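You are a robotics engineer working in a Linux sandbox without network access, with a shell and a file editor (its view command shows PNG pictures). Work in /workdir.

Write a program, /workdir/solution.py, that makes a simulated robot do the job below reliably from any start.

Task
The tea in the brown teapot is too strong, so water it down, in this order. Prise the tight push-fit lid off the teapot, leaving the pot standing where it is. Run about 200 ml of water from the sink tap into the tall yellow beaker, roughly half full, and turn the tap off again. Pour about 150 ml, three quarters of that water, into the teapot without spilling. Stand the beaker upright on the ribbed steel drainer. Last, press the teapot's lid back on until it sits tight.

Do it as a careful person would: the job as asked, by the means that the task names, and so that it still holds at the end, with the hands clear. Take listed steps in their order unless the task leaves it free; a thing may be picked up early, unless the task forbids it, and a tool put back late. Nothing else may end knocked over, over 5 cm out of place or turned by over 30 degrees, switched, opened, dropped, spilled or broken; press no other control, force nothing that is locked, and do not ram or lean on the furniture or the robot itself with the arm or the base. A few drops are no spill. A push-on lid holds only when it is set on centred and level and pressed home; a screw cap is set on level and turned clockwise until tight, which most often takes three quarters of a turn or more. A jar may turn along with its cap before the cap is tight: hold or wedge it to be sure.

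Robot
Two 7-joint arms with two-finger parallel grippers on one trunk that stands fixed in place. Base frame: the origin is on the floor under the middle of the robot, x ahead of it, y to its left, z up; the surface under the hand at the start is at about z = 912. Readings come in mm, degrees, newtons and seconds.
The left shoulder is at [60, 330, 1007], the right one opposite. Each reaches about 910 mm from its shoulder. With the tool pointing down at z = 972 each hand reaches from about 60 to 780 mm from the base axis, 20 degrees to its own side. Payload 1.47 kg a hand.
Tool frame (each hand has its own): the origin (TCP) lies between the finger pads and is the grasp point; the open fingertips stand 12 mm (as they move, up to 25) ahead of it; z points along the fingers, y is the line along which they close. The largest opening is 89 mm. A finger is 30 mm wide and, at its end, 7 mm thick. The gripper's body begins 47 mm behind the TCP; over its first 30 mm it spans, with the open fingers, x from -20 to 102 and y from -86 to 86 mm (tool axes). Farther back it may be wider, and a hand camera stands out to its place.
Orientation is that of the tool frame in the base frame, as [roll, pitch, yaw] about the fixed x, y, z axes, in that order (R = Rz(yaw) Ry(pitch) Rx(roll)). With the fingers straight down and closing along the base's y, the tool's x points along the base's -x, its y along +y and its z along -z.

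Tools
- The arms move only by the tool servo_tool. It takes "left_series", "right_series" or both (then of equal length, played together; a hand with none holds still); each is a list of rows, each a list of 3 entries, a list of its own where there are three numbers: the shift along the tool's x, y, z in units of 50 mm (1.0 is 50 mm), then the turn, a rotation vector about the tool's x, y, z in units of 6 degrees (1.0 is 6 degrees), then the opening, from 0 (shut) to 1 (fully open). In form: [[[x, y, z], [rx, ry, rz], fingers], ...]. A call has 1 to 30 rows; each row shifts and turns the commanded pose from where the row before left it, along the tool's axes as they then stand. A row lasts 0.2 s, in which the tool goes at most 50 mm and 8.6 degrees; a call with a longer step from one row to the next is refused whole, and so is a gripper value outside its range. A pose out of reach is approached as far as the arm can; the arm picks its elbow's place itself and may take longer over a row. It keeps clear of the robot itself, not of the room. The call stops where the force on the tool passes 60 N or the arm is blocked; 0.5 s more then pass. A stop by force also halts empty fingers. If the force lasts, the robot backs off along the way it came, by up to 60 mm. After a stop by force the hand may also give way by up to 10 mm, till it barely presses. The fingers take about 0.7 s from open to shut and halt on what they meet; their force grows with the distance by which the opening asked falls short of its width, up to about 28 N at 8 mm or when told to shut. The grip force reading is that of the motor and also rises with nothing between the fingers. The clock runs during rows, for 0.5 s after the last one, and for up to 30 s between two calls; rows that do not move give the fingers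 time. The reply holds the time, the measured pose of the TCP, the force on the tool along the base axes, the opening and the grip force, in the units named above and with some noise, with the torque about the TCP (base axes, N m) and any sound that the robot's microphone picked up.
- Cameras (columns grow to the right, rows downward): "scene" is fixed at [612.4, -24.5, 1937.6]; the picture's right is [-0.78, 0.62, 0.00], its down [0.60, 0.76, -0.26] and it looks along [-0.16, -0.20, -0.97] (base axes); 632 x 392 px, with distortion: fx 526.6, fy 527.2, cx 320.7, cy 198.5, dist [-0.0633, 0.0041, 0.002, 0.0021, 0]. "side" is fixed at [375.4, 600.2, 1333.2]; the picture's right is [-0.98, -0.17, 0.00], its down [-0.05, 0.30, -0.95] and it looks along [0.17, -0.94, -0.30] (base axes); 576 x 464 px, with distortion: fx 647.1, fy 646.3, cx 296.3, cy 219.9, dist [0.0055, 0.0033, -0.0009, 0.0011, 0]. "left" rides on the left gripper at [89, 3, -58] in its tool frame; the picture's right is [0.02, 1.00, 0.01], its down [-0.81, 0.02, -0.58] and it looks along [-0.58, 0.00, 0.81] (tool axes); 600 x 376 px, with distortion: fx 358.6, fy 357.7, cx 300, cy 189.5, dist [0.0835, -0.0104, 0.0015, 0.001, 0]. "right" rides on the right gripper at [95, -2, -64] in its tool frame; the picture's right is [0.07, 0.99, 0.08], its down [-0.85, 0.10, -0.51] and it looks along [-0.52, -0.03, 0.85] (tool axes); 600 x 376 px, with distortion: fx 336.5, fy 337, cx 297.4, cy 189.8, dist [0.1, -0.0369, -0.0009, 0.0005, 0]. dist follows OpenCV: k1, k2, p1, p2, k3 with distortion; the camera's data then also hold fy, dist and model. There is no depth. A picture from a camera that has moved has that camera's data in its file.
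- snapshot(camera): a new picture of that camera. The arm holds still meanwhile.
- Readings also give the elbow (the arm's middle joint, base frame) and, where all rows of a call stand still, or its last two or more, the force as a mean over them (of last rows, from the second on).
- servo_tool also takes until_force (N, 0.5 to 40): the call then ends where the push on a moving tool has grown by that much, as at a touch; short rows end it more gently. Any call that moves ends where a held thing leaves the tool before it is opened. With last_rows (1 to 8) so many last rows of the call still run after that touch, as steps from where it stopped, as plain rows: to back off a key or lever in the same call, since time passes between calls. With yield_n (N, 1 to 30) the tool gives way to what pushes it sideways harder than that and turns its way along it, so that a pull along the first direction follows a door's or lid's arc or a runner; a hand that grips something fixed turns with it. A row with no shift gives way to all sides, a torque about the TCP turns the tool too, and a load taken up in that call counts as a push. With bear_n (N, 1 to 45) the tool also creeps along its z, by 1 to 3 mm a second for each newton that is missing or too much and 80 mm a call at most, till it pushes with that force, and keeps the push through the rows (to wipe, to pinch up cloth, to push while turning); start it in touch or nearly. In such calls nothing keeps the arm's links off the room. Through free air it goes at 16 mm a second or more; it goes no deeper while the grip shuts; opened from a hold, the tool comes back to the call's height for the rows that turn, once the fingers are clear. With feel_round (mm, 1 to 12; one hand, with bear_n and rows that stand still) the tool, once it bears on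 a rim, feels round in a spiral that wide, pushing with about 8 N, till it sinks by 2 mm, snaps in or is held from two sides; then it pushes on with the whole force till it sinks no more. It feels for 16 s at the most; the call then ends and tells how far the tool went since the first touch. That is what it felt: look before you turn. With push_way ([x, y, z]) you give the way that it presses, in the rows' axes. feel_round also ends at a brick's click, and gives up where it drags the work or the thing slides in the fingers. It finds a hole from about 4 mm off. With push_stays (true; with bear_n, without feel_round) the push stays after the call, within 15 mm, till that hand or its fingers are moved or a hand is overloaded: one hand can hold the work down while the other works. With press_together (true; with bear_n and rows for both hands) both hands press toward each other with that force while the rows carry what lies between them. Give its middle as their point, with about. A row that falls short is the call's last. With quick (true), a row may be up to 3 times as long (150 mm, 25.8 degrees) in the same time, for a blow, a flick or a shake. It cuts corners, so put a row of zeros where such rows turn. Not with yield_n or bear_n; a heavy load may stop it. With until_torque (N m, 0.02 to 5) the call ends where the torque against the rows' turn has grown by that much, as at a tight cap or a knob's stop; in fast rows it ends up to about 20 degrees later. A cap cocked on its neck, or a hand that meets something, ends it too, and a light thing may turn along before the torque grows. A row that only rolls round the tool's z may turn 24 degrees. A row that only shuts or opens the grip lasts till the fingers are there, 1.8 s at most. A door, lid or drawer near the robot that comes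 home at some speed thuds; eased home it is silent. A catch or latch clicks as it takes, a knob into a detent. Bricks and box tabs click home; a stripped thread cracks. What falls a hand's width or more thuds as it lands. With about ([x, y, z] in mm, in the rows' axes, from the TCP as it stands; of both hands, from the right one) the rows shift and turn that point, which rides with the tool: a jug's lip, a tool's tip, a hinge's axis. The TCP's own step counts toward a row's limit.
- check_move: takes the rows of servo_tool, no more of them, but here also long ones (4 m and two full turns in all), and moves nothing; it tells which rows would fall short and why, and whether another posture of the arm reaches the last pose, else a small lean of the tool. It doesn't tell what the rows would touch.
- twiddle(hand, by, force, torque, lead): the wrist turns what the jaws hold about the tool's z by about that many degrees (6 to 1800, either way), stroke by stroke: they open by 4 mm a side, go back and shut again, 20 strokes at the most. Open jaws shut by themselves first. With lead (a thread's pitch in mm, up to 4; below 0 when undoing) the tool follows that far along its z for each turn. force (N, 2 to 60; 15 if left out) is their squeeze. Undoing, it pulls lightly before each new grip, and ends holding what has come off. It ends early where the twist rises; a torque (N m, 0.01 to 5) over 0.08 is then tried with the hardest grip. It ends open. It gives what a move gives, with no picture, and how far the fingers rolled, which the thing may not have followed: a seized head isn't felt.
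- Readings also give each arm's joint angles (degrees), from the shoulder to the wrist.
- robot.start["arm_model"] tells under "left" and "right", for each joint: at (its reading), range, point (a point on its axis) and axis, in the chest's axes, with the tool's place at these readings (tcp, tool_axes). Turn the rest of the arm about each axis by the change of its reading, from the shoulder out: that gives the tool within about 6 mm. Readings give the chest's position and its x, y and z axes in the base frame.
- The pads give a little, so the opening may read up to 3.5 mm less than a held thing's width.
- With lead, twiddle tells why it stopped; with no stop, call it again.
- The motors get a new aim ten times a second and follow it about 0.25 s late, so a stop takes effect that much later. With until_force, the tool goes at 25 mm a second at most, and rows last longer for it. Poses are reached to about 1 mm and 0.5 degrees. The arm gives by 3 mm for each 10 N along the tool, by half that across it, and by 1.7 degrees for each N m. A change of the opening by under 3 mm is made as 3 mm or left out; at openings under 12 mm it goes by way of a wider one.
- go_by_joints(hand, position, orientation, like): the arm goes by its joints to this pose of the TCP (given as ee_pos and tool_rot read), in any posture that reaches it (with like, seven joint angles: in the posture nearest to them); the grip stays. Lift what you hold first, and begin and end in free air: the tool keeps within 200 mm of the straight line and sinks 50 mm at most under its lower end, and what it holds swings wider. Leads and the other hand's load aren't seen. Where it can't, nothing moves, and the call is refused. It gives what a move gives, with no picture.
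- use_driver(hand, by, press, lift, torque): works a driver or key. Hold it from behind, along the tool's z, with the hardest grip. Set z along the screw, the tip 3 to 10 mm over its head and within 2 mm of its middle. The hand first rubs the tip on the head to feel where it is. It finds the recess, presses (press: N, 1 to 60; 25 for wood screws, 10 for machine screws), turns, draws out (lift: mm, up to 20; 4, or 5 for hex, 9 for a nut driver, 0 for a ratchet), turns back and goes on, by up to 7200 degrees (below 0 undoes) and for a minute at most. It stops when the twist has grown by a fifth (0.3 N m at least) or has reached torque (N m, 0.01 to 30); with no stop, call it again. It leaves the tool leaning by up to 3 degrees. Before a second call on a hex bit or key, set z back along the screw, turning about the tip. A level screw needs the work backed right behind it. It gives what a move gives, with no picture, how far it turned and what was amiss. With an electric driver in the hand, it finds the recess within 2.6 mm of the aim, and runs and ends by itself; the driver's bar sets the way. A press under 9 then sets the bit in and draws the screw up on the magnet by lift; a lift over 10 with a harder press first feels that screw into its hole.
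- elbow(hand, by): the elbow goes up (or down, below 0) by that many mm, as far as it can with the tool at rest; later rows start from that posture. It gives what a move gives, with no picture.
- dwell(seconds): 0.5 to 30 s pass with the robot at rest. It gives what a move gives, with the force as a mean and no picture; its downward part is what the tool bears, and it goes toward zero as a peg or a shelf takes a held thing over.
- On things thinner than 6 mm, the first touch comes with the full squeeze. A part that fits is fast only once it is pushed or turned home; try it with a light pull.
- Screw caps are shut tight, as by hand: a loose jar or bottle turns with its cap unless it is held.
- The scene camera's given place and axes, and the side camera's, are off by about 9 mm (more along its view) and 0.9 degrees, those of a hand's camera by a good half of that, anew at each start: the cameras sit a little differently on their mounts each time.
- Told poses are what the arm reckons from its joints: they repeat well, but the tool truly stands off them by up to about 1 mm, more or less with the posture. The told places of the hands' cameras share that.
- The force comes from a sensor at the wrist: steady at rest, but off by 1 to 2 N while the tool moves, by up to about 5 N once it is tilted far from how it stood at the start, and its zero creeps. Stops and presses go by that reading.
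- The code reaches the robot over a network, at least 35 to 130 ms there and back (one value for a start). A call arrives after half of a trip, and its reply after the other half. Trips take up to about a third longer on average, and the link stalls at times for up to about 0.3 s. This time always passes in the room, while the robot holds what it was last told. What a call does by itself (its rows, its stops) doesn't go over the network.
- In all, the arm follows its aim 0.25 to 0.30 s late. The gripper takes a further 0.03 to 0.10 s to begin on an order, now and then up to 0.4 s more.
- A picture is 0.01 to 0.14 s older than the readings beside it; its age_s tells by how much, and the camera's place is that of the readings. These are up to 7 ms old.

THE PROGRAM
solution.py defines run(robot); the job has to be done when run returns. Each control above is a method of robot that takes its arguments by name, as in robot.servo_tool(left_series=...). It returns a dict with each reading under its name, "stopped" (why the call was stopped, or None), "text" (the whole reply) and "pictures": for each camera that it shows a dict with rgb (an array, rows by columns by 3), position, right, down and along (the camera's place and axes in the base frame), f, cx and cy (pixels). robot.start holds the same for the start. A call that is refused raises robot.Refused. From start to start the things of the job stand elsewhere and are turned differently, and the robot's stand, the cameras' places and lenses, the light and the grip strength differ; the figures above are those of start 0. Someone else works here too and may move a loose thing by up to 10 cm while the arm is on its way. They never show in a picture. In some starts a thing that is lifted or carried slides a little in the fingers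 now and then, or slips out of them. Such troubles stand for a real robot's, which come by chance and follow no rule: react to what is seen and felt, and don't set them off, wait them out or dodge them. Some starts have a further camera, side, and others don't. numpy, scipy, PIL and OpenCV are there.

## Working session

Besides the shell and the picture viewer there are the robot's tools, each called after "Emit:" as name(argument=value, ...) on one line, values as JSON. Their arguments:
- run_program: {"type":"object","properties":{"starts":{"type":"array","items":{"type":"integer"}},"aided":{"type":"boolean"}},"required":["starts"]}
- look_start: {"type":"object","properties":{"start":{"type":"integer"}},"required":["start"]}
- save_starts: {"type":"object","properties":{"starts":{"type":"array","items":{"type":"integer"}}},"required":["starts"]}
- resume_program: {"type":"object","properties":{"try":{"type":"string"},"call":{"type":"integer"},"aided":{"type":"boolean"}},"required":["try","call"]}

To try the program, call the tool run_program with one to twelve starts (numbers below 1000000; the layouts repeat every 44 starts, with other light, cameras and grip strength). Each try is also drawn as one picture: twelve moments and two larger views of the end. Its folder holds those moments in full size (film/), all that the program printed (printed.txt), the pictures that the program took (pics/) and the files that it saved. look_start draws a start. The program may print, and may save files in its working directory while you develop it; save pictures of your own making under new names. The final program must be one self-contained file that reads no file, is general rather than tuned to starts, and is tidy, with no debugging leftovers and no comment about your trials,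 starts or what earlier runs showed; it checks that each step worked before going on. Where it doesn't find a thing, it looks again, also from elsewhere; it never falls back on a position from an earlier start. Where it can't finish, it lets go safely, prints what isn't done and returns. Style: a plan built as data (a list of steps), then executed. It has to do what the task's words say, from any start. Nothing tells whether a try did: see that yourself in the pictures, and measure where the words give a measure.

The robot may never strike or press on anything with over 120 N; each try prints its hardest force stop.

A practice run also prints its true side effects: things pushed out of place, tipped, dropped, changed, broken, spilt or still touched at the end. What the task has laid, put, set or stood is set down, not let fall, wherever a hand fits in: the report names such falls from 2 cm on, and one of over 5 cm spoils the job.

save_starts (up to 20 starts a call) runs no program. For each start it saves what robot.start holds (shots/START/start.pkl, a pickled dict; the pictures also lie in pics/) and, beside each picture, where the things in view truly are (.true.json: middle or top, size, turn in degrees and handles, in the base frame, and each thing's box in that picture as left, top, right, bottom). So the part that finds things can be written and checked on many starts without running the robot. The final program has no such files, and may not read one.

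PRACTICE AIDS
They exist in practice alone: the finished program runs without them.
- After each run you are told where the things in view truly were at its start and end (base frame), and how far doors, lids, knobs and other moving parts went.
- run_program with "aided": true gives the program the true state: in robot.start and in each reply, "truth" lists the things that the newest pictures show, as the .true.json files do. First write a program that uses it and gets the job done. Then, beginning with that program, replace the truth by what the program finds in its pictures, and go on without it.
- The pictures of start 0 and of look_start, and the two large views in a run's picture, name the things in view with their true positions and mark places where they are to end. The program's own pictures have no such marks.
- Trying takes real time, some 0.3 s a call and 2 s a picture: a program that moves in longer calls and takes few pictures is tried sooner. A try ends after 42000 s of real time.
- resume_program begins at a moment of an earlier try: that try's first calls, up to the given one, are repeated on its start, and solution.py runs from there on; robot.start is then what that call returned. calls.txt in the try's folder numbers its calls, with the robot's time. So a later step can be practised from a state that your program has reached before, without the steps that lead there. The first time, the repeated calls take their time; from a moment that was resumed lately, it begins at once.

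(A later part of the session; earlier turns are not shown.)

```bash
cd /workdir && cat src/g_plan.py src/h_find.py
```

```text
# ---------------------------------------------------------------- planning moves

LEAST_GAP, LINK_MARGIN, JOINT_MARGIN = 5.0, 12.0, 6.0
WRIST, WRIST_REACH = (0, 0, -247), 722.0
DETOURS = [None, 0, (-130, 0, 0), 80, (-250, 0, 60), (-100, 150, 40), (60, 0, 120)]
SEED_POSTURES = np.random.default_rng(1).uniform([-60, -40, -70, 25, -170, -60, -170],
                                                 [90, 60, 70, 130, 170, 130, 170], (24, 7))


@dataclass
class Stroke:
    """One way to do something: the poses that the tool passes, and how little that way is liked."""
    frames: list
    cost: float = 0.0
    note: object = None


def ball_gaps(points, balls):
    if not len(balls):
        return np.full(points.shape[:-1], np.inf)
    squares = np.sum(points ** 2, axis=-1)[..., None] - 2 * points @ balls[:, :3].T + np.sum(balls[:, :3] ** 2, axis=1)
    return (np.sqrt(np.abs(squares)) - balls[:, 3]).min(axis=-1)


def box_gaps(points, boxes):
    beyond = np.maximum(boxes[:, ::2] - points[..., None, :], points[..., None, :] - boxes[:, 1::2])
    return length(np.maximum(beyond, 0)).min(axis=-1)


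class Planner:
    """Finds postures and ways for one arm that keep clear of the room and of the robot."""

    def __init__(self, world, hand, opening=None, without=()):
        self.hand, self.arm = hand, hand.arm
        self.hand_balls = hand.arm.hand_balls(hand.width() if opening is None else opening)
        self.own = len(self.arm.link_balls) + len(self.hand_balls)
        if hand.load:
            without = [*without, hand.load.name]
            self.hand_balls = np.vstack([self.hand_balls, carry_balls(hand.load.frame, hand.load.balls)])
        self.balls = np.vstack([world.balls(without), world.reserved, world.other(hand).bulk() + [0, 0, 0, 8]])
        self.boxes = [(np.linalg.inv(frame), boxes) for frame, boxes in world.boxes()]
        carriers = np.r_[self.arm.carriers, [8] * len(self.hand_balls)]
        self.pairs = np.nonzero(carriers[:, None] + 3 <= carriers)
        self.margins = np.where(carriers < 8, LINK_MARGIN, 0.0) - 1000.0 * (carriers == 1)
        self.random = np.random.default_rng(int(hand.link.readings["t"] * 10))

    def room(self, points):
        return np.min([ball_gaps(points, self.balls)]
                      + [box_gaps(carry(frame, points), boxes) for frame, boxes in self.boxes], axis=0)

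    def promise(self, stroke):
        """A quick estimate of a stroke's cost, from the gripper's gap and the wrist's distance."""
        centres = np.array([carry(frame, self.hand_balls[:, :3]) for frame in stroke.frames])
        gaps = (self.room(centres) - self.hand_balls[:, 3]).min(axis=0)
        stretch = max(length(carry(frame, WRIST) - self.arm.shoulder) for frame in stroke.frames)
        if gaps.min() < LEAST_GAP or stretch > WRIST_REACH:
            return np.inf
        strains = [(35 - gaps[:self.own - len(self.arm.link_balls)].min()) / 15, (stretch - WRIST_REACH + 50) / 40]
        return stroke.cost + np.sum(np.maximum(strains, 0) ** 2)

    def ranked(self, strokes):
        promises = [self.promise(stroke) for stroke in strokes]
        return [strokes[index] for index in np.argsort(promises) if np.isfinite(promises[index])]

    def gaps(self, joints):
        """Per posture, the least gap round arm and load, and round the arm alone."""
        if len(joints) > 200:
            return np.hstack([self.gaps(joints[:200]), self.gaps(joints[200:])])
        centres, radii = self.arm.balls(joints, self.hand_balls)
        gaps = self.room(centres) - radii - self.margins
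        a, b = self.pairs
        inner = (length(centres[:, a] - centres[:, b]) - radii[a] - radii[b]).min(axis=1) - LINK_MARGIN
        return np.minimum([gaps.min(axis=1), gaps[:, :self.own].min(axis=1)], inner)

    def slack(self, joints):
        return np.minimum(joints - self.arm.low, self.arm.high - joints).min(axis=1)

    def follow(self, ways, which, joints, least=LEAST_GAP):
        """Run each posture along its way; gives the costs (infinite if barred) and the last postures."""
        paths = {index: [ways[index][0], *trace(ways[index], 25, 8)] for index in set(which)}
        ends = np.array([len(paths[index]) for index in which])
        joints, worst = joints.copy(), np.zeros(len(joints))
        for step in range(max(ends, default=0)):
            going = np.flatnonzero(np.isfinite(worst) & (step < ends))
            if not len(going):
                break
            goals = np.array([paths[index][step] for index in which[going]])
            after, error = self.arm.approach(joints[going], goals, 4)
            (gap, arm_gap), slack = self.gaps(after), self.slack(after)
            jump = np.abs(after - joints[going]).max(axis=1)
            strains = [(35 - arm_gap) / 15, (25 - slack) / 15, jump / 20, (after[:, 3] - 130) / 20]
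            cost = np.sum(np.maximum(strains, 0) ** 2, axis=0)
            cost[(error > 2) | (gap < least) | (slack < JOINT_MARGIN) | (jump > 32)] = np.inf
            joints[going], worst[going] = after, np.maximum(worst[going], cost)
        return worst, joints

    def postures(self, strokes):
        """Rows of (cost, stroke, posture at its start) for all ways found, the best first."""
        if not strokes:
            return []
        now = self.hand.joints()
        seeds = np.vstack([now, SEED_POSTURES])
        which = np.arange(len(strokes)).repeat(len(seeds))
        goals = np.array([stroke.frames[0] for stroke in strokes])[which]
        joints, error = self.arm.approach(np.tile(seeds, (len(strokes), 1)), goals, 24)
        usable = (error < 1) & (self.slack(joints) > JOINT_MARGIN)
        which, joints = which[usable], joints[usable]
        costs, _ = self.follow([stroke.frames for stroke in strokes], which, joints)
        costs += np.array([stroke.cost for stroke in strokes])[which] + length(joints - now) / 200
        return [(costs[i], strokes[which[i]], joints[i]) for i in np.argsort(costs) if np.isfinite(costs[i])]

    def least_gap(self):
        """The gap to keep on leaving the present posture, which may itself be a tight one."""
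        return min(LEAST_GAP, self.gaps(self.hand.joints()[None])[0, 0] - 2)

    def route(self, goal):
        """Postures with free joint moves between them from here to the goal, by two random trees."""
        start, least = self.hand.joints(), self.least_gap()

        def farthest(source, target):
            line = np.linspace(source, target, int(np.abs(target - source).max() / 2.5) + 2)
            needed = np.minimum(least + 0.6 * np.minimum(length(line - start), length(line - goal)), 20)
            barred = np.flatnonzero(self.gaps(line)[0] < needed)
            return line[max(barred[0] - 3, 0)] if len(barred) else target

        def grow(tree, target):
            way = min(tree, key=lambda way: length(way[-1] - target))
            tree.append([*way, farthest(way[-1], target)])
            return tree[-1]

        trees, target = [[[start]], [[goal]]], goal
        for _ in range(80 if self.gaps(goal[None])[0, 0] > least else 0):
            out = grow(trees[0], target)
            back = grow(trees[1], out[-1])
            if back[-1] is out[-1]:
                way, route = (out + back[::-1] if out[0] is start else back + out[::-1]), [0]
                while route[-1] < len(way) - 1:
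                    later = range(len(way) - 1, route[-1], -1)
                    route.append(next((i for i in later if farthest(way[route[-1]], way[i]) is way[i]), later[-1]))
                return [way[i] for i in route]
            trees.reverse()
            target = start + self.random.uniform() * (goal - start) + self.random.normal(0, 30, 7)
            target = np.clip(target, self.arm.low + JOINT_MARGIN, self.arm.high - JOINT_MARGIN)
        return None

    def hops(self, start, end):
        """Split a joint move into parts in which the tool keeps near a straight line."""
        places = self.arm.tools(np.linspace(start, end, 11))[:, :3, 3]
        sag = min(places[0, 2], places[-1, 2]) - places[:, 2].min()
        if sag < 25 and length(places - np.linspace(places[0], places[-1], 11)).max() < 120:
            return [end]
        return self.hops(start, (start + end) / 2) + self.hops((start + end) / 2, end)


def lead_in(here, there, detour):
    """The tool's way between two poses: straight, over a height, or through a shifted midpoint."""
    if detour is None:
        return [here, there]
    if np.isscalar(detour):
        top = max(here[2, 3], there[2, 3]) + detour
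        return [here, *(shifted(end, (top - end[2, 3]) * UP) for end in (here, there)), there]
    half_turn = turn(turn_vector(there[:3, :3] @ here[:3, :3].T) / 2)
    return [here, pose((here + there)[:3, 3] / 2 + detour, half_turn @ here[:3, :3]), there]


def best_glide(mover, planner, strokes):
    """(cost, stroke, way there) for the best stroke that the servo reaches from the present posture."""
    joints = mover.hand.joints()[None]
    here, best = mover.arm.tools(joints)[0], (np.inf, None, None)
    for rank, detour in enumerate(DETOURS):
        hopeful = [stroke for stroke in strokes if stroke.cost + 1.5 * rank < best[0]]
        if not hopeful:
            break
        leads = [lead_in(here, stroke.frames[0], detour) for stroke in hopeful]
        costs, starts = mover.follow(leads, np.arange(len(leads)), joints.repeat(len(leads), axis=0), mover.least_gap())
        free = np.flatnonzero(np.isfinite(costs))
        costs = 0.5 * costs + 0.2 * rank + [stroke.cost for stroke in hopeful]
        costs[free] += planner.follow([stroke.frames for stroke in hopeful], free, starts[free])[0]
        if costs.min() < best[0]:
            best = (costs.min(), hopeful[costs.argmin()], leads[costs.argmin()][1:])
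    return best


def reach(world, hand, strokes, **surroundings):
    """Choose the best of the strokes, bring the hand to its start and give that stroke back.

    The surroundings are the Planner's options for the stroke itself.
    """
    hand.back_out()
    planner = Planner(world, hand, **surroundings)
    ranked = planner.ranked(strokes)
    for first in range(0, min(len(ranked), 240), 40):
        stroke = reach_one_of(world, planner, ranked[first:first + 40])
        if stroke:
            return stroke
    raise NoWay(f"the {hand.name} hand has no free way")


def reach_one_of(world, planner, strokes):
    """Water is carried by the servo alone, since a move by the joints would tip it."""
    hand = planner.hand
    wet = hand.load is world.beaker and world.water > 0
    for _ in range(4):
        mover = Planner(world, hand)
        cost, stroke, lead = best_glide(mover, planner, strokes)
        rivals = [] if wet else [rival for rival in strokes if rival.cost + 1.2 < cost]
        options = [row for row in planner.postures(rivals)[:6] if row[0] + 0.8 < cost]
        routes = ((rival, mover.route(joints)) for _, rival, joints in options)
        stroke, route = next((pair for pair in routes if pair[1]), (stroke, None))
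        if route is None:
            if stroke:
                hand.glide(lead, *((22, 5) if wet else (40, 7)))
            return stroke
        with contextlib.suppress(Refused):
            for start, end in zip(route, route[1:]):
                for joints in mover.hops(start, end):
                    hand.swing(joints)
            return stroke
    return None


# ---------------------------------------------------------------- finding things in pictures

def peaks(scores, size, count):
    """Flat indices of the highest local maxima."""
    tops = np.flatnonzero(scores == ndimage.maximum_filter(scores, size))
    return tops[np.argsort(-scores.flat[tops])][:count]


def edge_votes(views, tubes, frames):
    """How well the pictures' edges follow the tubes' outlines, for each of the tubes' frames."""
    middle = np.linalg.inv(frames[len(frames) // 2])
    votes = np.zeros(len(frames))
    for view in views:
        eye = carry(middle, view.eye())
        points, along = (np.vstack(part) for part in zip(*(tube_outline(tube, eye) for tube in tubes)))
        here, there = (view.pixels(local @ frames[:, :3, :3].transpose(0, 2, 1) + frames[:, None, :3, 3])
                       for local in (points, points + along))
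        run = unit(there - here)
        right, down = (view.sample(slope * view.open, here) for slope in view.slopes)
        edge = np.abs(right * run[..., 1] - down * run[..., 0])
        clutter = np.abs(right * run[..., 0] + down * run[..., 1])
        votes += (np.tanh(edge / 0.08) - np.tanh(clutter / 0.08)).mean(axis=1)
    return votes


def placements(frame, xs=(0,), ys=(0,), yaws=(0,)):
    grid = np.array(list(itertools.product(xs, ys, yaws)), float)
    changes = np.tile(np.eye(4), (len(grid), 1, 1))
    changes[:, :2, 3], changes[:, :3, :3] = grid[:, :2], turn(grid[:, 2:] * UP)
    return frame @ changes


def span(half, step):
    return np.arange(-half, half + step / 2, step)


def best_placement(views, tubes, frame, **ranges):
    frames = placements(frame, **ranges)
    votes = edge_votes(views, tubes, frames)
    return frames[votes.argmax()], votes.max()


def seam(x0, x1, y0, y1):
    return beads([(x0, y0, 1, 0.8), (x1, y1, 1, 0.8)], 30)


LENGTHWISE_SEAMS = ([seam(x, x, -300, -15) for x in RIBS_X] + [seam(x, x, 90, 430) for x in BOWL[:2]]
                    + [seam(x, x, -300, 450) for x in (-450, -496)])
CROSSWISE_SEAMS = [seam(-380, -80, y, y) for y in (20, *BOWL[2:], 514)] + [ball_ring(24, 0, 4, 30) + [*DRAIN, 0]]
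TAP_BODY = [beads(tube, 4) for tube in (TAP_COLUMN, TAP_RISER, LEVER_HUB, LEVER_ROD)]


def find_sink(views, top):
    """The sink's frame from its ribs, rims and tap, and by how much it beats the next best."""
    xs, yaws = span(220, 3), span(15, 1)
    frames = placements(pose([800, 0, top]), xs=xs, yaws=yaws)
    votes = edge_votes(views, LENGTHWISE_SEAMS, frames).reshape(len(xs), len(yaws))
    whole = LENGTHWISE_SEAMS + CROSSWISE_SEAMS + TAP_BODY
    found = []
    for frame in frames[peaks(votes, (15, 31), 5)]:
        frame, _ = best_placement(views, whole, frame, ys=span(300, 3))
        found.append(best_placement(views, whole, frame, xs=span(4, 2), ys=span(4, 2), yaws=span(0.8, 0.4)))
    found.sort(key=lambda pair: -pair[1])
    return found[0][0], found[0][1] / max(found[1][1], 1e-6)


def fit_tap(views, sink):
    """The sink's frame set exactly on the tap, and the frame of the tap's swivelling neck."""
    for shifts in (span(34, 2), span(3, 0.5)):
        sink, _ = best_placement(views, TAP_BODY, sink, xs=shifts, ys=shifts)
    neck = sink @ pose(0, turn(UP * 180))
    for yaws in (span(90, 1), span(6, 0.5)):
        neck, _ = best_placement(views, [beads(TAP_NECK, 4)], neck, yaws=yaws)
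    return sink, neck


def colour_spots(thing, views, centre, half):
    """The places round the centre where the thing would cover most of its own colour."""
    xs, ys = span(half[0], 7), span(half[1], 7)
    frames = placements(pose(centre), xs, ys)
    heights = np.linspace(*thing.profile[[0, -1], 1], 5)[1:]
    body = lathe(zip(0.9 * np.interp(heights, *thing.profile.T[::-1]), heights), 10)
    votes = sum(view.sample((2 * view.colours[thing.colour] - 1) * view.open,
                            view.pixels(frames[:, None, :3, 3] + body)).mean(axis=1) for view in views)
    votes = ndimage.gaussian_filter(votes.reshape(len(xs), len(ys)), 1)
    return [frames[index] for index in peaks(votes, 11, 3) if votes.flat[index] > 0.05]


@dataclass
class Fit:
    """An outline laid on the pictures: its frame, the edge points found and how firmly they fix it."""
    frame: np.ndarray
    points: np.ndarray
    firmness: np.ndarray
    share: float

    def good(self):
        return len(self.points) >= 20 and self.share > 0.42


def fit_outline(thing, views, frame, about, doubt, reaches=(14, 8, 4, 2, 2)):
    """Shift and turn a thing in the frame `about`, within the doubt, onto its edges in the views."""
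    relative, doubt, change = np.linalg.inv(about) @ frame, np.array(doubt) + 1e-3, np.zeros(6)
    for within in reaches:
        nearby = [nudged(about, change + step) for step in 0.1 * np.eye(7, 6, -1)]
        frame = nearby[0] @ relative
        firmness, pull, hits, in_sight = np.diag(doubt ** -2), -change / doubt ** 2, [], 0
        for view in views:
            scale = view.focal[0] / length(carry(frame, thing.profile[-1, 1] * UP) - view.eye())
            noise = 0.5 + 0.15 * scale
            for colour, points, normals in thing.outlines(frame, view.eye()):
                pixels, across, sighted, found = view.edges(colour, points, normals, round(max(within * scale, 3)))
                local = carry(np.linalg.inv(nearby[0]), points[found])
                moved = view.pixels(np.array([carry(near, local) for near in nearby]))
                miss, *others = np.sum((moved - pixels[found]) * across[found], axis=-1)
                rates = (others - miss) / 0.1
                weights = 0.25 / (noise ** 2 + (2 * miss / within) ** 2)
                firmness += (rates * weights) @ rates.T
                pull -= rates @ (weights * miss)
                hits.append(points[found][np.abs(miss) < 2.5 * noise])
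                in_sight += sighted.sum()
        change += np.linalg.solve(firmness, pull)
    hits = np.vstack(hits)
    return Fit(nudged(about, change) @ relative, hits, firmness, len(hits) / max(in_sight, 1))


def water_in(view, beaker, expected):
    """The water in the beaker, from where the yellow of its inner wall turns pale; None if nowhere."""
    wall = carry(beaker, lathe([(beaker_bore(height), height) for height in (BEAKER_FLOOR, BEAKER_HEIGHT)], 120))
    low, high = wall.reshape(2, -1, 3)
    levels = np.arange(low[:, 2].min(), high[:, 2].min() + 3, 0.25)
    parts = (levels[:, None] - low[:, 2]) / np.maximum(high[:, 2] - low[:, 2], 1)
    points = low + parts[..., None] * (high - low)
    local, eye = (carry(np.linalg.inv(beaker), place) for place in (points, view.eye()))
    at_rim = eye + (local - eye) * (eye[2] - BEAKER_HEIGHT) / np.maximum(eye[2] - local[..., 2:], 1)
    pixels = view.pixels(points)
    seen = (parts > 0.03) & (parts < 0.95) & (length(at_rim[..., :2]) < BEAKER_RADIUS - 4)
    seen &= view.sample(view.open, pixels) > 0.9
    paleness = view.sample(view.paleness, pixels)
    both = seen[:-12] & seen[12:]
    drops = np.sum(np.clip(paleness[:-12] - paleness[12:], -0.15, 0.15) * both, axis=1) / (both.sum(axis=1) + 6)
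    volumes = 0.008 * np.searchsorted(np.sort(carry(beaker, BEAKER_CELLS)[:, 2]), levels[6:-6])
    drops = ndimage.gaussian_filter1d(drops, 3) * (np.abs(volumes - expected) < 50)
    return volumes[drops.argmax()] if drops.max() > 0.025 else None
```

```bash
cd /workdir && cat src/i_eyes.py src/j_strokes.py
```

```text
# ---------------------------------------------------------------- keeping track of things

@dataclass
class Sighting:
    """Where a camera saw a point of a standing thing. Sightings at one stand share a number."""
    thing: Thing
    view: View
    offset: np.ndarray
    seen_at: np.ndarray
    weight: np.ndarray
    stand: int = 0


class Eyes:
    """Keeps the things' places, the drainer's height and the cameras' mounts true to the pictures."""

    def __init__(self, world):
        self.world, self.sightings, self.stands = world, [], np.zeros((0, 2))
        self.told_top = world.top

    def view(self, hand, picture=None):
        return View(hand.camera, picture or hand.picture(), np.vstack([each.bulk() for each in self.world.hands]))

    def watch(self, hand, target, azimuths, elevations, distances, through=()):
        """Take a picture of the target from one of these sides, the earlier ones preferred."""
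        hand.back_out()
        if not hand.load:
            hand.grip(FULL_OPENING)
        blockers = np.vstack([self.world.balls(through), self.world.other(hand).bulk()])
        squint = np.degrees(np.arcsin(-hand.lens[0, 2]))
        strokes = []
        for choice in itertools.product(*map(enumerate, (azimuths, elevations, distances))):
            ranks, (azimuth, elevation, distance) = zip(*choice)
            axes = aim(azimuth, elevation - squint)
            eye = target - distance * axes @ hand.lens[:3, 2]
            hidden = np.max(np.linspace(45, 0, 12) - ball_gaps(np.linspace(target, eye, 12), blockers), initial=0)
            strokes.append(Stroke([pose(eye - axes @ hand.lens[:3, 3], axes)],
                                  np.dot(ranks, [0.3, 0.8, 0.4]) + hidden / 8))
        reach(self.world, hand, strokes)
        return self.view(hand)

    def unhidden(self, view, thing, frame):
        """The view without what lies before the thing or would blend with it."""
        others = [other for other in self.world.things if other is not thing]
        balls = np.vstack([view.robot_balls, self.world.balls([thing.name])])
        nearer = length(balls[:, :3] - view.eye()) < length(carry(frame, thing.profile[-1, 1] * UP) - view.eye()) + 15
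        return view.behind(np.vstack([balls[nearer]] + [other.bulk() for other in others if other.colour == thing.colour]))

    def search(self, thing, views):
        """Look for a standing thing all over the drainer."""
        centre = carry(self.world.sink, [np.mean(FREE_DRAINER[:2]), np.mean(FREE_DRAINER[2:]), 0])
        clear = [self.unhidden(view, thing, pose(centre)) for view in views]
        was = thing.frame
        for thing.frame in colour_spots(thing, clear, centre, (280, 250)):
            if any([self.sight(thing, view) for view in views]):
                return True
        thing.frame = was
        return False

    def locate(self, thing, view):
        """The best fit for a standing thing round where it was."""
        was = pose([*thing.foot()[:2], self.world.top])
        guesses = [was, *colour_spots(thing, [self.unhidden(view, thing, was)], was[:3, 3], (125, 125))]
        return max((fit_outline(thing, [self.unhidden(view, thing, guess)], guess, guess, [30, 30, 12, 0, 0, 0])
                    for guess in guesses), key=lambda fit: len(fit.points) * fit.share)

    def sight(self, thing, view):
        """Take a standing thing's place from the view; tells whether the view shows it."""
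        fit = self.locate(thing, view)
        if not fit.good():
            return False
        point = fit.points.mean(axis=0)
        axes, ray = view.frame()[:3, :3], point - view.eye()
        slanting = thing is self.world.pot and thing.covered and -unit(ray)[2] < 0.98
        doubt = (np.linalg.inv(fit.firmness[:3, :3]) + np.outer(ray, ray) * (0.015 if slanting else 0.007) ** 2
                 + np.eye(3) * ((1.5 if slanting else 0.4) ** 2 + (0.001 * length(ray)) ** 2))
        weight = np.linalg.cholesky(np.linalg.inv(doubt)).T @ axes
        self.record(Sighting(thing, view, point - fit.frame[:3, 3], ray @ axes, weight), fit.frame[:2, 3])
        return True

    def record(self, sighting, place):
        """Add a sighting at the thing's last stand, or at a new one where it doesn't agree with that."""
        earlier = [old.stand for old in self.sightings if old.thing is sighting.thing]
        before = self.adjusted().cost if earlier else 0.0
        self.sightings.append(sighting)
        if earlier and not sighting.thing.handled:
            sighting.stand = earlier[-1]
            solution = self.adjusted()
            if solution.cost < before + 12 or length(place - self.stands[sighting.stand]) < 0.02 * length(sighting.seen_at):
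                return self.adopt(solution.x, sighting)
        sighting.stand, self.stands = len(self.stands), np.vstack([self.stands, place])
        return self.adopt(self.adjusted().x, sighting)

    def adjusted(self):
        """The mounts, the drainer's height and the stands that agree best with all sightings."""
        told, offsets, seen_at, weights, stands, cameras = (np.array(column) for column in zip(*(
            (each.view.told, each.offset, each.seen_at, each.weight, each.stand, HANDS.index(each.view.camera.name))
            for each in self.sightings)))

        def misses(values):
            mounts, top, places = values[:12].reshape(2, 6), values[12], values[13:].reshape(-1, 2)
            frames = told @ np.array([nudged(np.eye(4), mount) for mount in mounts])[cameras]
            points = np.column_stack([places[stands], np.full(len(stands), top)]) + offsets
            local = np.einsum("ni,nij->nj", points - frames[:, :3, 3], frames[:, :3, :3])
            return np.r_[np.einsum("nij,nj->ni", weights, local - seen_at).ravel(),
                         (mounts / MOUNT_DOUBT).ravel(), (top - self.told_top) / 12]

        start = np.r_[self.world.left.camera.mount, self.world.right.camera.mount, self.world.top, self.stands.ravel()]
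        return least_squares(misses, start, loss="soft_l1", f_scale=3)

    def adopt(self, values, sighting):
        world, thing = self.world, sighting.thing
        world.left.camera.mount, world.right.camera.mount = values[:12].reshape(2, 6)
        world.top = world.sink[2, 3] = world.neck[2, 3] = values[12]
        self.stands = values[13:].reshape(-1, 2)
        thing.frame = pose([*self.stands[sighting.stand], world.top])
        thing.handled = thing.fallen = False
        if thing is world.pot:
            thing.frame = self.pot_turned(thing.frame, [old.view for old in self.sightings if old.stand == sighting.stand])
            if thing.covered:
                world.lid.frame = pose(thing.foot() + LID_SEAT_HEIGHT * UP)

    @staticmethod
    def pot_turned(frame, views):
        frames = placements(frame, yaws=span(180, 2))
        points = POT_ARMS[:, :3] @ frames[:, :3, :3].transpose(0, 2, 1) + frame[:3, 3]
        votes = sum(view.sample(view.colours["brown"] - 0.5, view.pixels(points)).sum(axis=1) for view in views)
        return frames[ndimage.gaussian_filter1d(votes, 1.5, mode="wrap").argmax()]

    def unmoved(self, thing, view, within):
        """Whether the view shows the thing where it was thought to be."""
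        was = thing.foot().copy()
        return self.sight(thing, view) and length(thing.foot() - was) < within

    def check_others(self, view):
        """Raise Moved if the view shows a standing thing well away from its place."""
        world = self.world
        for thing in world.things:
            if not thing.hand and not (thing is world.lid and world.pot.covered):
                fit = self.locate(thing, view)
                if fit.good() and length((fit.frame - thing.frame)[:2, 3]) > 20:
                    self.sight(thing, view)
                    raise Moved(f"the {thing.name} is not where it was")

    def mouth_is_open(self, view):
        """Whether the pot's mouth looks much darker than the glaze round it."""
        pot = self.world.pot
        view = view.behind(np.vstack([view.robot_balls] + [thing.bulk() for thing in self.world.things if thing.hand]))
        shades = []
        for profile in ([(20, POT_HEIGHT), (33, POT_HEIGHT)], [(50, 115), (56, 107)]):
            pixels = view.pixels(carry(pot.frame, lathe(profile)))
            shades.append(view.sample(view.rgb[..., 0], pixels)[view.sample(view.open, pixels) > 0.9])
        if min(map(len, shades)) < 6:
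            raise Failed("the teapot's mouth is out of sight")
        return np.percentile(shades[0], 70) < 0.7 * np.median(shades[1])

    def settle_load(self, hand, views):
        """Measure how the load lies in the fingers, where it may have slid or swung; tells whether it shows."""
        thing, tool = hand.load, hand.tool()
        grip = tool @ pose([0, 0, KNOB_DEPTH if thing is self.world.lid else 0])
        clear = [self.unhidden(view, thing, thing.pose()) for view in views]
        fit = max((fit_outline(thing, clear, tool @ between_fingers(thing.frame), grip, doubt, reaches)
                   for doubt, reaches in (([5, 0.7, 5, 0.7, 3, 0.7], (6, 4, 3, 2, 2)),
                                          ([12, 0.7, 12, 0.7, 8, 0.7], (20, 14, 10, 6, 4, 3, 2, 2)))),
                  key=lambda fit: round(len(fit.points) / 5))
        if fit.good():
            thing.frame = np.linalg.inv(tool) @ fit.frame
        return fit.good()


# ---------------------------------------------------------------- the ways of doing each thing

KNOB_DEPTH, KNOB_OPENING, LID_LEANS = 16.5, 48.0, (0, 12, 24, 36, 48)
BEAKER_GRASP_HEIGHT, CARRY_HEIGHT = 78.0, 150.0
LEVER_OPENING = 36.0


def raised(frame, by):
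    return shifted(frame, by * UP)


def backed(frame, by):
    return frame @ pose([0, 0, -by])


def bearing(hand, place):
    return azimuth_of(place - hand.arm.shoulder)


def lean_of(frame):
    return np.degrees(np.arccos(np.clip(frame[2, 2], -1, 1)))


def standing(hand, foot, azimuth):
    """The tool's pose that has its load upright on this foot, with the tool along the azimuth."""
    inverse = np.linalg.inv(hand.load.frame)
    return pose(foot, turn(UP * (azimuth - 90 - azimuth_of(inverse[:3, 1])))) @ inverse


def knob_grasp(foot, azimuth, lean):
    axes = aim(azimuth, 90 - lean)
    return pose(foot + KNOB_HEIGHT * UP - axes @ [-min(0.4 * lean, 9), 0, KNOB_DEPTH], axes)


def knob_strokes(hand, foot, leans):
    """Down onto the knob of a lid with this foot, for leans with their costs. The note is (azimuth, lean)."""
    strokes = []
    for lean, swerve in itertools.product(leans, span(120, 30)):
        note = (bearing(hand, foot) + swerve, lean)
        grasp = knob_grasp(foot, *note)
        strokes.append(Stroke([raised(grasp, 110), raised(grasp, 8)], leans[lean] + abs(swerve) / 90, note))
    return strokes


def side_grasp(foot, azimuth, pitch):
    return pose(foot + BEAKER_GRASP_HEIGHT * UP, aim(azimuth, pitch))


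def side_strokes(foot):
    """Down behind a beaker with this foot, round it and up. The note is (azimuth, pitch)."""
    strokes = []
    for pitch, azimuth in itertools.product((15, 21), span(75, 15) - 45):
        grasp = side_grasp(foot, azimuth, pitch)
        frames = [raised(backed(grasp, 70), 110), backed(grasp, 70), grasp, raised(grasp, CARRY_HEIGHT)]
        strokes.append(Stroke(frames, (pitch - 15) / 4 + abs(azimuth + 50) / 90, (azimuth, pitch)))
    return strokes


def rim_grasp(foot, azimuth, lean):
    return pose(foot + (BEAKER_HEIGHT - 14) * UP, aim(azimuth, 90 - lean))


def rim_strokes(hand, foot):
    """Down over the rim of a beaker with this foot. The note is (azimuth, lean)."""
    strokes = []
    for lean, swerve in itertools.product((0, 15, 30), span(120, 20)):
        note = (bearing(hand, foot) + swerve, lean)
        grasp = rim_grasp(foot, *note)
        strokes.append(Stroke([raised(grasp, CARRY_HEIGHT), grasp], lean / 15 + abs(swerve) / 90, note))
    return strokes


def filling_strokes(world):
    """Over the bowl, down into it and under the spout, with the stream clear of the hand's camera."""
    hand, outlet = world.left, carry(world.neck, OUTLET)
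    strokes = []
    for swerve in span(30, 10):
        azimuth = azimuth_of(world.sink[:3, 0]) - 35 + swerve
        eye = carry(standing(hand, np.zeros(3), azimuth), hand.lens[:3, 3])
        ahead = np.clip(42 + eye @ heading(azimuth), 4, 18)
        under = standing(hand, outlet - ahead * heading(azimuth) - (eye[2] + 30) * UP, azimuth)
        before = shifted(under, -75 * heading(azimuth))
        above = raised(before, world.top + CARRY_HEIGHT + BEAKER_GRASP_HEIGHT - before[2, 3])
        strokes.append(Stroke([above, before, under], abs(swerve) / 30))
    return strokes


def lever_turned(world, frame, angle):
    return turned(frame, carry(world.sink, LEVER_PIVOT), -angle * world.sink[:3, 1])


def lever_grasp(world, azimuth, pitch):
    return backed(pose(carry(world.sink, LEVER_HANDLE), aim(azimuth_of(world.sink[:3, 0]) + azimuth, pitch)), 8)


def lever_strokes(world):
    """Onto the tap's lever and along its swing. The note is (azimuth, pitch)."""
    strokes = []
    for note in itertools.product(span(50, 10) + 10, (20, 30, 38, 43)):
        grasp = lever_grasp(world, *note)
        frames = [raised(backed(grasp, 90), 40), backed(grasp, 60), grasp, lever_turned(world, grasp, 11)]
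        strokes.append(Stroke(frames, abs(note[0] - 15) / 20 + abs(note[1] - 35) / 20, note))
    return strokes


@dataclass
class Pour:
    """A way to tip the beaker over the pot: the tool's azimuth, the water's, and the lip's height."""
    world: World
    azimuth: float
    way: float
    height: float

    def tool(self, tilt):
        toward = heading(self.way)
        lip = (self.world.pot.foot() - np.interp(tilt, [0, 50, 85], [30, 7, 5]) * toward
               + (POT_HEIGHT + np.interp(tilt, [0, 55, 85], [CARRY_HEIGHT + 5, self.height, 20])) * UP)
        upright = standing(self.world.left, lip - BEAKER_RADIUS * toward - BEAKER_HEIGHT * UP, self.azimuth)
        return turned(upright, lip, tilt * np.cross(UP, toward))

    def frames(self, start, end):
        return [self.tool(tilt) for tilt in np.linspace(start, end, int(abs(end - start) / 6) + 2)]


def pouring_strokes(world):
    strokes = []
    for azimuth, aside, height in itertools.product(span(60, 15) - 45, (-105, -85, -65, -45, 45, 65, 85, 105), (44, 56, 84)):
        pour = Pour(world, azimuth, azimuth + aside, height)
        strokes.append(Stroke(pour.frames(0, 86), (height - 44) / 12 + ((abs(aside) - 85) / 25) ** 2, pour))
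    return strokes
```

```bash
cd /workdir && cat src/k_job.py
```

```text
# ---------------------------------------------------------------- the steps

FILL_ML, POURED_SHARE = 200.0, 0.75
# The beaker keeps 50 ml at this tilt, and this much less for each further degree.
TILT_FOR_50_ML, ML_PER_DEGREE = 77.0, 7.0
# The lid snaps home only near the mouth's middle, so it is tried at these offsets in turn.
SEAT_OFFSETS = np.vstack([np.zeros(3), ring(3.5, 0, 6), ring(6.8, 0, 11)])


class Job:
    """The actions of the plan. Each raises Failed where it didn't work, and skips what is done already."""

    def __init__(self, robot):
        self.world = World(robot)
        self.eyes = Eyes(self.world)
        self.link, self.left, self.right = self.world.link, self.world.left, self.world.right
        self.pot, self.lid, self.beaker = self.world.things
        self.overviews = [self.eyes.view(hand, robot.start["pictures"].get(hand.name)) for hand in self.world.hands]
        self.tap_views = []
        self.lever = None
        self.filled = 0.0

    def reach(self, hand, strokes, **surroundings):
        return reach(self.world, hand, strokes, **surroundings)

    def park(self, hand):
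        places = [[x, hand.side * y, self.world.top + z] for x, y, z in ((380, 340, 400), (330, 400, 470), (250, 450, 400))]
        if length(hand.tool()[:3, 3] - places).min() > 10:
            self.reach(hand, [Stroke([pose(place, aim(-10 * hand.side, 70))], cost) for cost, place in enumerate(places)])

    def clear_hands(self):
        for hand in (self.right, self.left):
            self.park(hand)

    # ---- looking

    def survey(self):
        """Find the sink, the teapot and the beaker, from one more pair of places at each try."""
        world, swerve = self.world, 8 * (len(self.overviews) - 2)
        world.sink = None
        for hand in world.hands:
            azimuths = -hand.side * (np.array([35, 45, 25]) + swerve)
            self.overviews.append(self.eyes.watch(hand, np.array([640, 0, world.top]), azimuths, [55, 62], [580, 640]))
        views = [view.behind(view.robot_balls) for view in self.overviews]
        sink, lead = find_sink(views, world.top)
        if lead < 1.1:
            raise Failed("the sink was not found")
        world.sink, world.neck = fit_tap(views, sink)
        for thing in (self.beaker, self.pot):
            if thing.frame is None and not self.eyes.search(thing, self.overviews):
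                raise Failed(f"the {thing.name} was not found")

    def look_closer(self):
        """See the tap and the beaker from near with both cameras, which also settles their mounts."""
        world = self.world
        for hand, azimuths in ((self.left, [-15, -30, 0]), (self.right, [35, 20, 50])):
            view = self.eyes.watch(hand, carry(world.sink, [-45, 40, 150]), azimuths, [35, 45], [370, 430], ["tap", "lever"])
            self.tap_views.append(view.behind(view.robot_balls))
            self.find(self.beaker, hand, [60, 75, 45])
            if hand is self.left:
                self.park(hand)
        world.sink, world.neck = fit_tap(self.tap_views, world.sink)

    def look_at(self, thing, hand, elevations, distances=(230, 290, 360)):
        top = np.r_[thing.foot()[:2], self.world.top + thing.profile[-1, 1]]
        azimuths = bearing(hand, top) + np.array([0, 25, -25, 50, -50])
        return self.eyes.watch(hand, top, azimuths, elevations, distances, [thing.name, "lid"])

    def find(self, thing, hand, elevations):
        """See afresh where a thing stands: from near where it was, from farther off, then all over the drainer."""
        for distances in ((230, 290, 360), (430, 500)):
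            with contextlib.suppress(NoWay):
                if self.eyes.sight(thing, self.look_at(thing, hand, elevations, distances)):
                    return
        middle = carry(self.world.sink, [-210, -140, 0])
        for swerve in (0, 30, -30):
            azimuths = bearing(hand, middle) + swerve + np.array([0, 10, -10])
            view = self.eyes.watch(hand, middle, azimuths, [75, 60], [520, 450], ["teapot", "lid", "beaker"])
            if self.eyes.search(thing, [view]):
                return
        raise Failed(f"the {thing.name} was not found standing on the drainer")

    def confirm(self, thing, hand, within):
        """Check from where the hand is that the thing has not been moved; gives the view."""
        view = self.eyes.view(hand)
        if not self.eyes.unmoved(thing, view, within):
            raise Moved(f"the {thing.name} is not where it was")
        return view

    def set_down(self, hand, spot, azimuth, opening):
        """From above a free spot: lower the load till it stands, and let go."""
        top = hand.tool()[2, 3]
        view = self.eyes.view(hand)
        self.eyes.check_others(view)
        self.eyes.settle_load(hand, [view])
        hand.glide([raised(standing(hand, spot, azimuth), 25)], mm=25)
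        hand.way_out = [(top - hand.tool()[2, 3]) * UP]
        self.eyes.settle_load(hand, [self.eyes.view(hand)])
        down = standing(hand, spot, azimuth)
        touched = hand.feel([raised(down, 15), raised(down, -15)], mm=2.5, until_force=3.5)
        if not touched or hand.tool()[2, 3] > down[2, 3] + 8:
            raise Failed(f"the {hand.load.name} did not come to stand on the drainer")
        hand.release(opening)

    # ---- the lid

    def trace_lid(self):
        """After a slip, see whether the lid lies on the pot or on the drainer."""
        if self.lid.fallen:
            self.lid.frame = pose([*self.lid.foot()[:2], self.world.top])
            self.pot.covered = not self.eyes.mouth_is_open(self.look_at(self.pot, self.right, [90, 84, 70]))
            if not self.pot.covered:
                self.find(self.lid, self.right, [85, 70, 55])
            self.lid.fallen = False

    def leans_at(self, feet, without):
        """The leans of the grasp with which the lid can be set on one of these feet, and what each costs."""
        planner, costs = Planner(self.world, self.right, KNOB_OPENING, without), {}
        for lean in LID_LEANS:
            strokes = planner.ranked([stroke for foot in feet for stroke in knob_strokes(self.right, foot, {lean: lean / 12})])
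            costs[lean] = min([row[0] for row in planner.postures(strokes[:10])], default=40)
        return costs

    def grasp_knob(self, leans):
        hand, seen = self.right, self.pot if self.pot.covered else self.lid
        hand.grip(KNOB_OPENING)
        note = self.reach(hand, knob_strokes(hand, self.lid.foot(), leans), without=[seen.name, "lid"]).note
        self.confirm(seen, hand, 8)
        hand.glide([raised(knob_grasp(self.lid.foot(), *note), 35)])
        hand.way_out = [90 * UP]
        self.confirm(seen, hand, 6)
        grasp = knob_grasp(self.lid.foot(), *note)
        if hand.feel([raised(grasp, 25), grasp], until_force=6):
            hand.glide([raised(hand.tool(), 5)])
        hand.take(self.lid)
        if self.pot.covered:
            self.pot.covered, self.pot.handled = False, True
            hand.feel([raised(hand.tool(), 12)], mm=1.5)
        hand.back_out()

    def prise_lid_off(self):
        self.trace_lid()
        if self.pot.covered:
            self.find(self.pot, self.right, [90, 84, 70])
            self.grasp_knob(self.leans_at([spot for spot, _ in self.world.free_spots(self.lid, LID_RADIUS + 8)], ["lid"]))
            if not self.eyes.mouth_is_open(self.confirm(self.pot, self.right, 15)):
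                raise Failed("the teapot is not open")

    def lay_lid_down(self):
        hand, strokes = self.right, []
        if hand.load is not self.lid:
            return

        def spot_cost(spot, gap):
            return max(60 - gap, 0) / 20 + max(200 - length(spot - self.beaker.foot()), 0) / 50

        for (spot, gap), swerve in itertools.product(self.world.free_spots(self.lid, LID_RADIUS + 8), span(90, 30)):
            note = (spot, bearing(hand, spot) + swerve)
            down = standing(hand, *note)
            strokes.append(Stroke([raised(down, 160), raised(down, 8)], spot_cost(spot, gap) + abs(swerve) / 90, note))
        self.set_down(hand, *self.reach(hand, strokes, opening=KNOB_OPENING).note, KNOB_OPENING)
        hand.back_out()
        self.eyes.sight(self.lid, self.eyes.view(hand))

    def pick_lid_up(self):
        hand = self.right
        if hand.load is self.lid:
            return
        self.park(self.left)
        self.trace_lid()
        self.find(self.pot, hand, [90, 80, 70])
        if not self.pot.covered:
            self.find(self.lid, hand, [85, 70, 55])
        self.grasp_knob(self.leans_at([self.pot.foot() + LID_SEAT_HEIGHT * UP], ["teapot", "lid"]))

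    def press_lid_on(self):
        hand = self.right

        def seated(azimuth):
            return standing(hand, self.pot.foot() + LID_SEAT_HEIGHT * UP, azimuth)

        self.eyes.settle_load(hand, [self.eyes.view(hand)])
        straight = bearing(hand, self.pot.foot())
        strokes = [Stroke([raised(seated(each), 70), seated(each)], abs(each - straight) / 90, each)
                   for each in straight + span(90, 30)]
        azimuth = self.reach(hand, strokes, opening=KNOB_OPENING, without=["teapot"]).note
        self.eyes.settle_load(hand, [self.confirm(self.pot, hand, 8)])
        hand.glide([raised(seated(azimuth), 40)])
        hand.way_out = [70 * UP]
        self.eyes.settle_load(hand, [self.confirm(self.pot, hand, 6)])
        self.link.sounds.clear()
        for force, offset in itertools.product((15, 32), SEAT_OFFSETS):
            seat = shifted(seated(azimuth), offset)
            hand.glide([raised(hand.tool(), 6), raised(seat, 8)], mm=10)
            hand.feel([raised(seat, -20)], mm=2, until_force=force)
            if self.link.lid_is_tight():
                break
        hand.release(KNOB_OPENING)
        self.pot.covered = self.pot.handled = True
        hand.back_out()
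        if not self.link.lid_is_tight():
            raise Failed("the lid does not sit tight")

    # ---- the beaker

    def make_room_for_beaker(self):
        """Lift the beaker by its rim to where the left hand can get round it."""
        hand, world, strokes = self.right, self.world, []
        spots = [spot for spot, _ in world.free_spots(self.beaker, 40, 35)]
        tester = Planner(world, self.left, FULL_OPENING, ["beaker"])
        costs = [min([row[0] for row in tester.postures(tester.ranked(side_strokes(spot))[:4])], default=np.inf)
                 for spot in spots]
        self.park(self.left)
        self.find(self.beaker, hand, [85, 70, 55])
        note = self.reach(hand, rim_strokes(hand, self.beaker.foot()), without=["beaker"]).note
        self.confirm(self.beaker, hand, 8)
        hand.glide([raised(rim_grasp(self.beaker.foot(), *note), 45)])
        hand.way_out = [120 * UP]
        self.confirm(self.beaker, hand, 6)
        grasp = rim_grasp(self.beaker.foot(), *note)
        hand.glide([raised(grasp, 38), grasp], until_force=4)
        hand.take(self.beaker)
        for (spot, cost), swerve in itertools.product(zip(spots, costs), span(90, 30)):
            note = (spot, bearing(hand, spot) + swerve)
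            down = standing(hand, *note)
            strokes.append(Stroke([raised(down, CARRY_HEIGHT), raised(down, 8)], cost + abs(swerve) / 90, note))
        self.set_down(hand, *self.reach(hand, strokes, opening=FULL_OPENING).note, FULL_OPENING)
        self.park(hand)

    def approach_beaker(self):
        self.find(self.beaker, self.left, [55, 70, 40])
        return self.reach(self.left, side_strokes(self.beaker.foot()), without=["beaker"]).note

    def pick_beaker_up(self):
        hand = self.left
        if hand.load is self.beaker:
            return
        self.stand_beaker()
        self.park(self.right)
        try:
            note = self.approach_beaker()
        except NoWay:
            self.make_room_for_beaker()
            note = self.approach_beaker()
        self.eyes.check_others(self.confirm(self.beaker, hand, 8))
        hand.glide([backed(side_grasp(self.beaker.foot(), *note), 70)])
        hand.way_out = [CARRY_HEIGHT * UP]
        self.confirm(self.beaker, hand, 6)
        grasp = side_grasp(self.beaker.foot(), *note)
        hand.glide([backed(grasp, 55), grasp], mm=20)
        self.confirm(self.beaker, hand, 6)
        hand.take(self.beaker)
        hand.back_out()

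    def stand_beaker(self):
        hand, strokes = self.beaker.hand, []
        if not hand:
            return
        self.park(self.world.other(hand))

        def spot_cost(spot, gap):
            return max(60 - gap, 0) / 15 + length(spot - hand.arm.shoulder) / 200

        for (spot, gap), swerve in itertools.product(self.world.free_spots(self.beaker, 55), span(60, 20)):
            note = (spot, bearing(hand, spot) - 10 + swerve)
            down = standing(hand, *note)
            strokes.append(Stroke([raised(down, CARRY_HEIGHT + 5), down, raised(backed(down, 25), 10)], spot_cost(spot, gap) + abs(swerve) / 90, note))
        self.set_down(hand, *self.reach(hand, strokes, opening=FULL_OPENING).note, FULL_OPENING)
        hand.way_out.insert(0, 10 * UP - 25 * hand.tool()[:3, 2])
        hand.back_out()

    def check_beaker(self):
        """See that the beaker stands upright within the drainer, and set it down anew if it doesn't."""
        if self.beaker.fallen or not self.eyes.sight(self.beaker, self.eyes.view(self.left)):
            self.find(self.beaker, self.left, [55, 70, 40])
        x, y, _ = carry(np.linalg.inv(self.world.sink), self.beaker.foot())
        if np.min((np.array([x, x, y, y]) - FREE_DRAINER) * [1, -1, 1, -1]) < 30:
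            self.pick_beaker_up()
            raise Failed("the beaker stood at the drainer's edge")

    # ---- the water

    def hold_under_tap(self):
        hand = self.left
        self.eyes.settle_load(hand, [self.eyes.view(hand)])
        self.world.sink, self.world.neck = fit_tap(self.tap_views, self.world.sink)
        frames = self.reach(hand, filling_strokes(self.world), without=["tap"]).frames
        hand.glide(frames, mm=22)
        hand.way_out = list(np.diff([frame[:3, 3] for frame in frames[::-1]], axis=0))

    def face_lever(self):
        """Bring the right hand before the tap's lever and see exactly where that is; gives the grasp on it."""
        hand, world = self.right, self.world
        hand.back_out()
        hand.grip(LEVER_OPENING)
        stroke = self.reach(hand, lever_strokes(world), without=["lever"])
        hand.glide(stroke.frames[:2])
        view = self.eyes.view(hand)
        self.tap_views.append(view.behind(view.robot_balls))
        world.sink, _ = best_placement(self.tap_views, TAP_BODY, world.sink, xs=span(4, 0.5), ys=span(4, 0.5))
        hand.way_out = [-60 * hand.tool()[:3, 2], (stroke.frames[0] - stroke.frames[1])[:3, 3]]
        return lever_grasp(world, *stroke.note)

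    def gauge(self, expected):
        """The water that the left hand's camera sees in the beaker, or None."""
        view = self.eyes.view(self.left)
        return water_in(view, self.beaker.pose(), expected) if self.eyes.settle_load(self.left, [view]) else None

    def weigh(self, seconds):
        """The middle of the time taken, and what the left hand bears in grams, from a zero that creeps."""
        now = self.link.wait(seconds)
        self.left.check_load()
        return now - seconds / 2, -self.left.reading("mean force")[2] / 9.81e-3

    def follow_filling(self):
        """With the lever in hand: open it to a gentle flow, follow the level and close it in time."""
        hand, world = self.right, self.world
        angle, flow, weights = 0.0, 0.0, []
        zeros = [self.weigh(1)[1] - world.water] * 3
        while world.water + 3 * flow < FILL_ML:
            if not angle or len(weights) > 2 and flow < 2.5:
                step = 2.0 if angle else 5.5
                angle, weights = angle + step, []
                if angle > 22:
                    raise Failed("no water runs into the beaker")
                hand.feel([lever_turned(world, hand.tool(), step)], degrees=2)
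            if hand.width() < LEVER_WIDTH - 5:
                raise Failed("the lever slipped out of the fingers")
            seconds = np.clip((FILL_ML - world.water) / max(flow, 5) / 3 - 0.5, 0.5, 4 if len(weights) > 2 else 1.5)
            weights.append(self.weigh(seconds))
            flow = np.polyfit(*np.transpose(weights[-6:]), 1)[0] if len(weights) > 1 else flow
            weight = weights[-1][1] + flow * seconds / 2
            seen = self.gauge(weight - np.median(zeros[-3:])) if world.water > 40 else None
            zeros += [] if seen is None else [weight - seen]
            world.water = weight - np.median(zeros[-3:])
        spare = (FILL_ML - world.water) / max(flow, 1) - 1.6
        if spare > 0.1:
            self.link.wait(spare)
        hand.feel([lever_turned(world, hand.tool(), -angle - 2)], degrees=4)

    def run_water(self):
        hand = self.right
        self.shut_tap()
        if self.world.water > FILL_ML - 12:
            return
        self.lever = self.face_lever()
        try:
            hand.glide([backed(self.lever, 35), self.lever], until_force=8)
            hand.grip(0.0)
            if abs(hand.width() - LEVER_WIDTH) > 5:
                raise Failed("the fingers missed the tap's lever")
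            self.follow_filling()
        finally:
            self.shut_tap()

    def shut_tap(self):
        """Push the lever against its stop with the shut fingertips, and see that the level stays."""
        hand, wallward = self.right, self.world.sink[:3, 0] if self.lever is not None else None
        for force in () if self.lever is None else (18, 28, 40):
            if not hand.way_out:
                self.lever = self.face_lever()
            hand.grip(LEVER_OPENING)
            ready = shifted(backed(self.lever, 20), -(force + 6) * wallward)
            hand.feel([ready])
            hand.grip(0.0)
            hand.feel([shifted(ready, (1.5 * force + 16) * wallward)], until_force=force)
            hand.feel([ready])
            if self.level_stays():
                self.lever = None
                return hand.back_out()
        if self.lever is not None:
            raise Failed("the tap still runs")

    def level_stays(self):
        if self.left.load is not self.beaker:
            return True
        weight, level = self.weigh(1)[1], self.gauge(self.world.water + 20)
        self.link.wait(4)
        gain, later = self.weigh(1)[1] - weight, self.gauge(self.world.water + 20)
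        if self.world.water < 40 or level is None or later is None:
            return gain < 8
        self.world.water = later
        return later - level < 2.5

    def check_level(self):
        self.filled = self.world.water
        if self.filled < FILL_ML - 12:
            raise Failed("there is too little water in the beaker")

    def watch_pour(self, pour):
        """Place the right hand's camera so that it sees pot and beaker, clear of the left hand's swing."""
        hand, mouth = self.right, self.pot.foot() + POT_HEIGHT * UP
        gripper = self.left.arm.hand_balls(self.left.width())
        self.world.reserved = np.vstack([carry_balls(frame, gripper) for frame in pour.frames(30, 86)[::2]]) + [0, 0, 0, 15]
        try:
            azimuths = bearing(hand, mouth) + np.array([20, 0, 40, -20, 60])
            return self.eyes.watch(hand, mouth + 30 * UP, azimuths, [50, 65, 35], [330, 400, 480], ["teapot", "beaker"])
        finally:
            self.world.reserved = np.zeros((0, 4))

    def pour(self):
        hand, world = self.left, self.world
        keep = self.filled - POURED_SHARE * (self.filled + FILL_ML) / 2
        if world.water < keep + 10:
            return
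        self.find(self.pot, self.right, [90, 80, 70])
        self.park(self.right)
        pour = self.reach(hand, pouring_strokes(world)).note
        view = self.watch_pour(pour)
        tilt, deepest = 0.0, TILT_FOR_50_ML - (keep - 50) / ML_PER_DEGREE
        try:
            for goal in (30.0, 50.0, None):
                if not self.eyes.unmoved(self.pot, view, 8):
                    raise Moved("the teapot is not where it was")
                self.eyes.settle_load(hand, [view, self.eyes.view(hand)])
                if goal:
                    frames, tilt = pour.frames(tilt, goal), goal
                    hand.glide(frames, mm=20, degrees=4)
                    view = self.eyes.view(self.right)
            for _ in range(4):
                hand.glide(pour.frames(tilt, deepest), mm=20, degrees=1.6)
                self.link.wait(1.2)
                hand.glide(pour.frames(deepest, tilt), mm=20, degrees=6)
                self.link.wait(1)
                seen = self.gauge(keep + 15)
                world.water = keep if seen is None else seen
                if world.water < keep + 10:
                    return
                deepest = min(deepest + (world.water - keep) / ML_PER_DEGREE, 86)
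            raise Failed("too much water stayed in the beaker")
        finally:
            if hand.load:
                hand.glide(pour.frames(lean_of(self.beaker.pose()), 0), mm=20, degrees=4)


# ---------------------------------------------------------------- the plan

@dataclass(frozen=True)
class Step:
    """A part of the job. Where one of its actions fails, they are gone through again."""
    what: str
    actions: tuple
    tries: int = 5


PLAN = [
    Step("find the sink, the teapot and the beaker", (Job.survey,)),
    Step("look at the tap", (Job.look_closer,)),
    Step("prise the lid off the teapot", (Job.prise_lid_off, Job.lay_lid_down)),
    Step("run 200 ml of water into the beaker and turn the tap off",
         (Job.pick_beaker_up, Job.hold_under_tap, Job.run_water, Job.check_level)),
    Step("pour three quarters of the water into the teapot", (Job.pick_beaker_up, Job.pour)),
    Step("stand the beaker on the drainer", (Job.stand_beaker, Job.check_beaker)),
    Step("press the lid back on", (Job.pick_lid_up, Job.press_lid_on)),
    Step("take the hands clear", (Job.clear_hands,)),
]
# What is still done where a step of the plan has failed for good.
WINDING_UP = [
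    Step("turn the tap off", (Job.shut_tap,), 2),
    Step("set the beaker down", (Job.stand_beaker,), 2),
    Step("set the lid down", (Job.lay_lid_down,), 2),
    Step("take the hands clear", (Job.clear_hands,), 2),
]


def carry_out(step, job):
    for _ in range(step.tries):
        try:
            for action in step.actions:
                action(job)
            return True
        except Failed as trouble:
            print(f"{step.what}: {trouble}")
    return False


def run(robot):
    job = Job(robot)
    left_over = list(itertools.dropwhile(lambda step: carry_out(step, job), PLAN))
    if left_over:
        left_over = left_over[:-1] + [step for step in WINDING_UP if not carry_out(step, job)]
    print("Not done: " + "; ".join(step.what for step in left_over) if left_over else "Done.")
```

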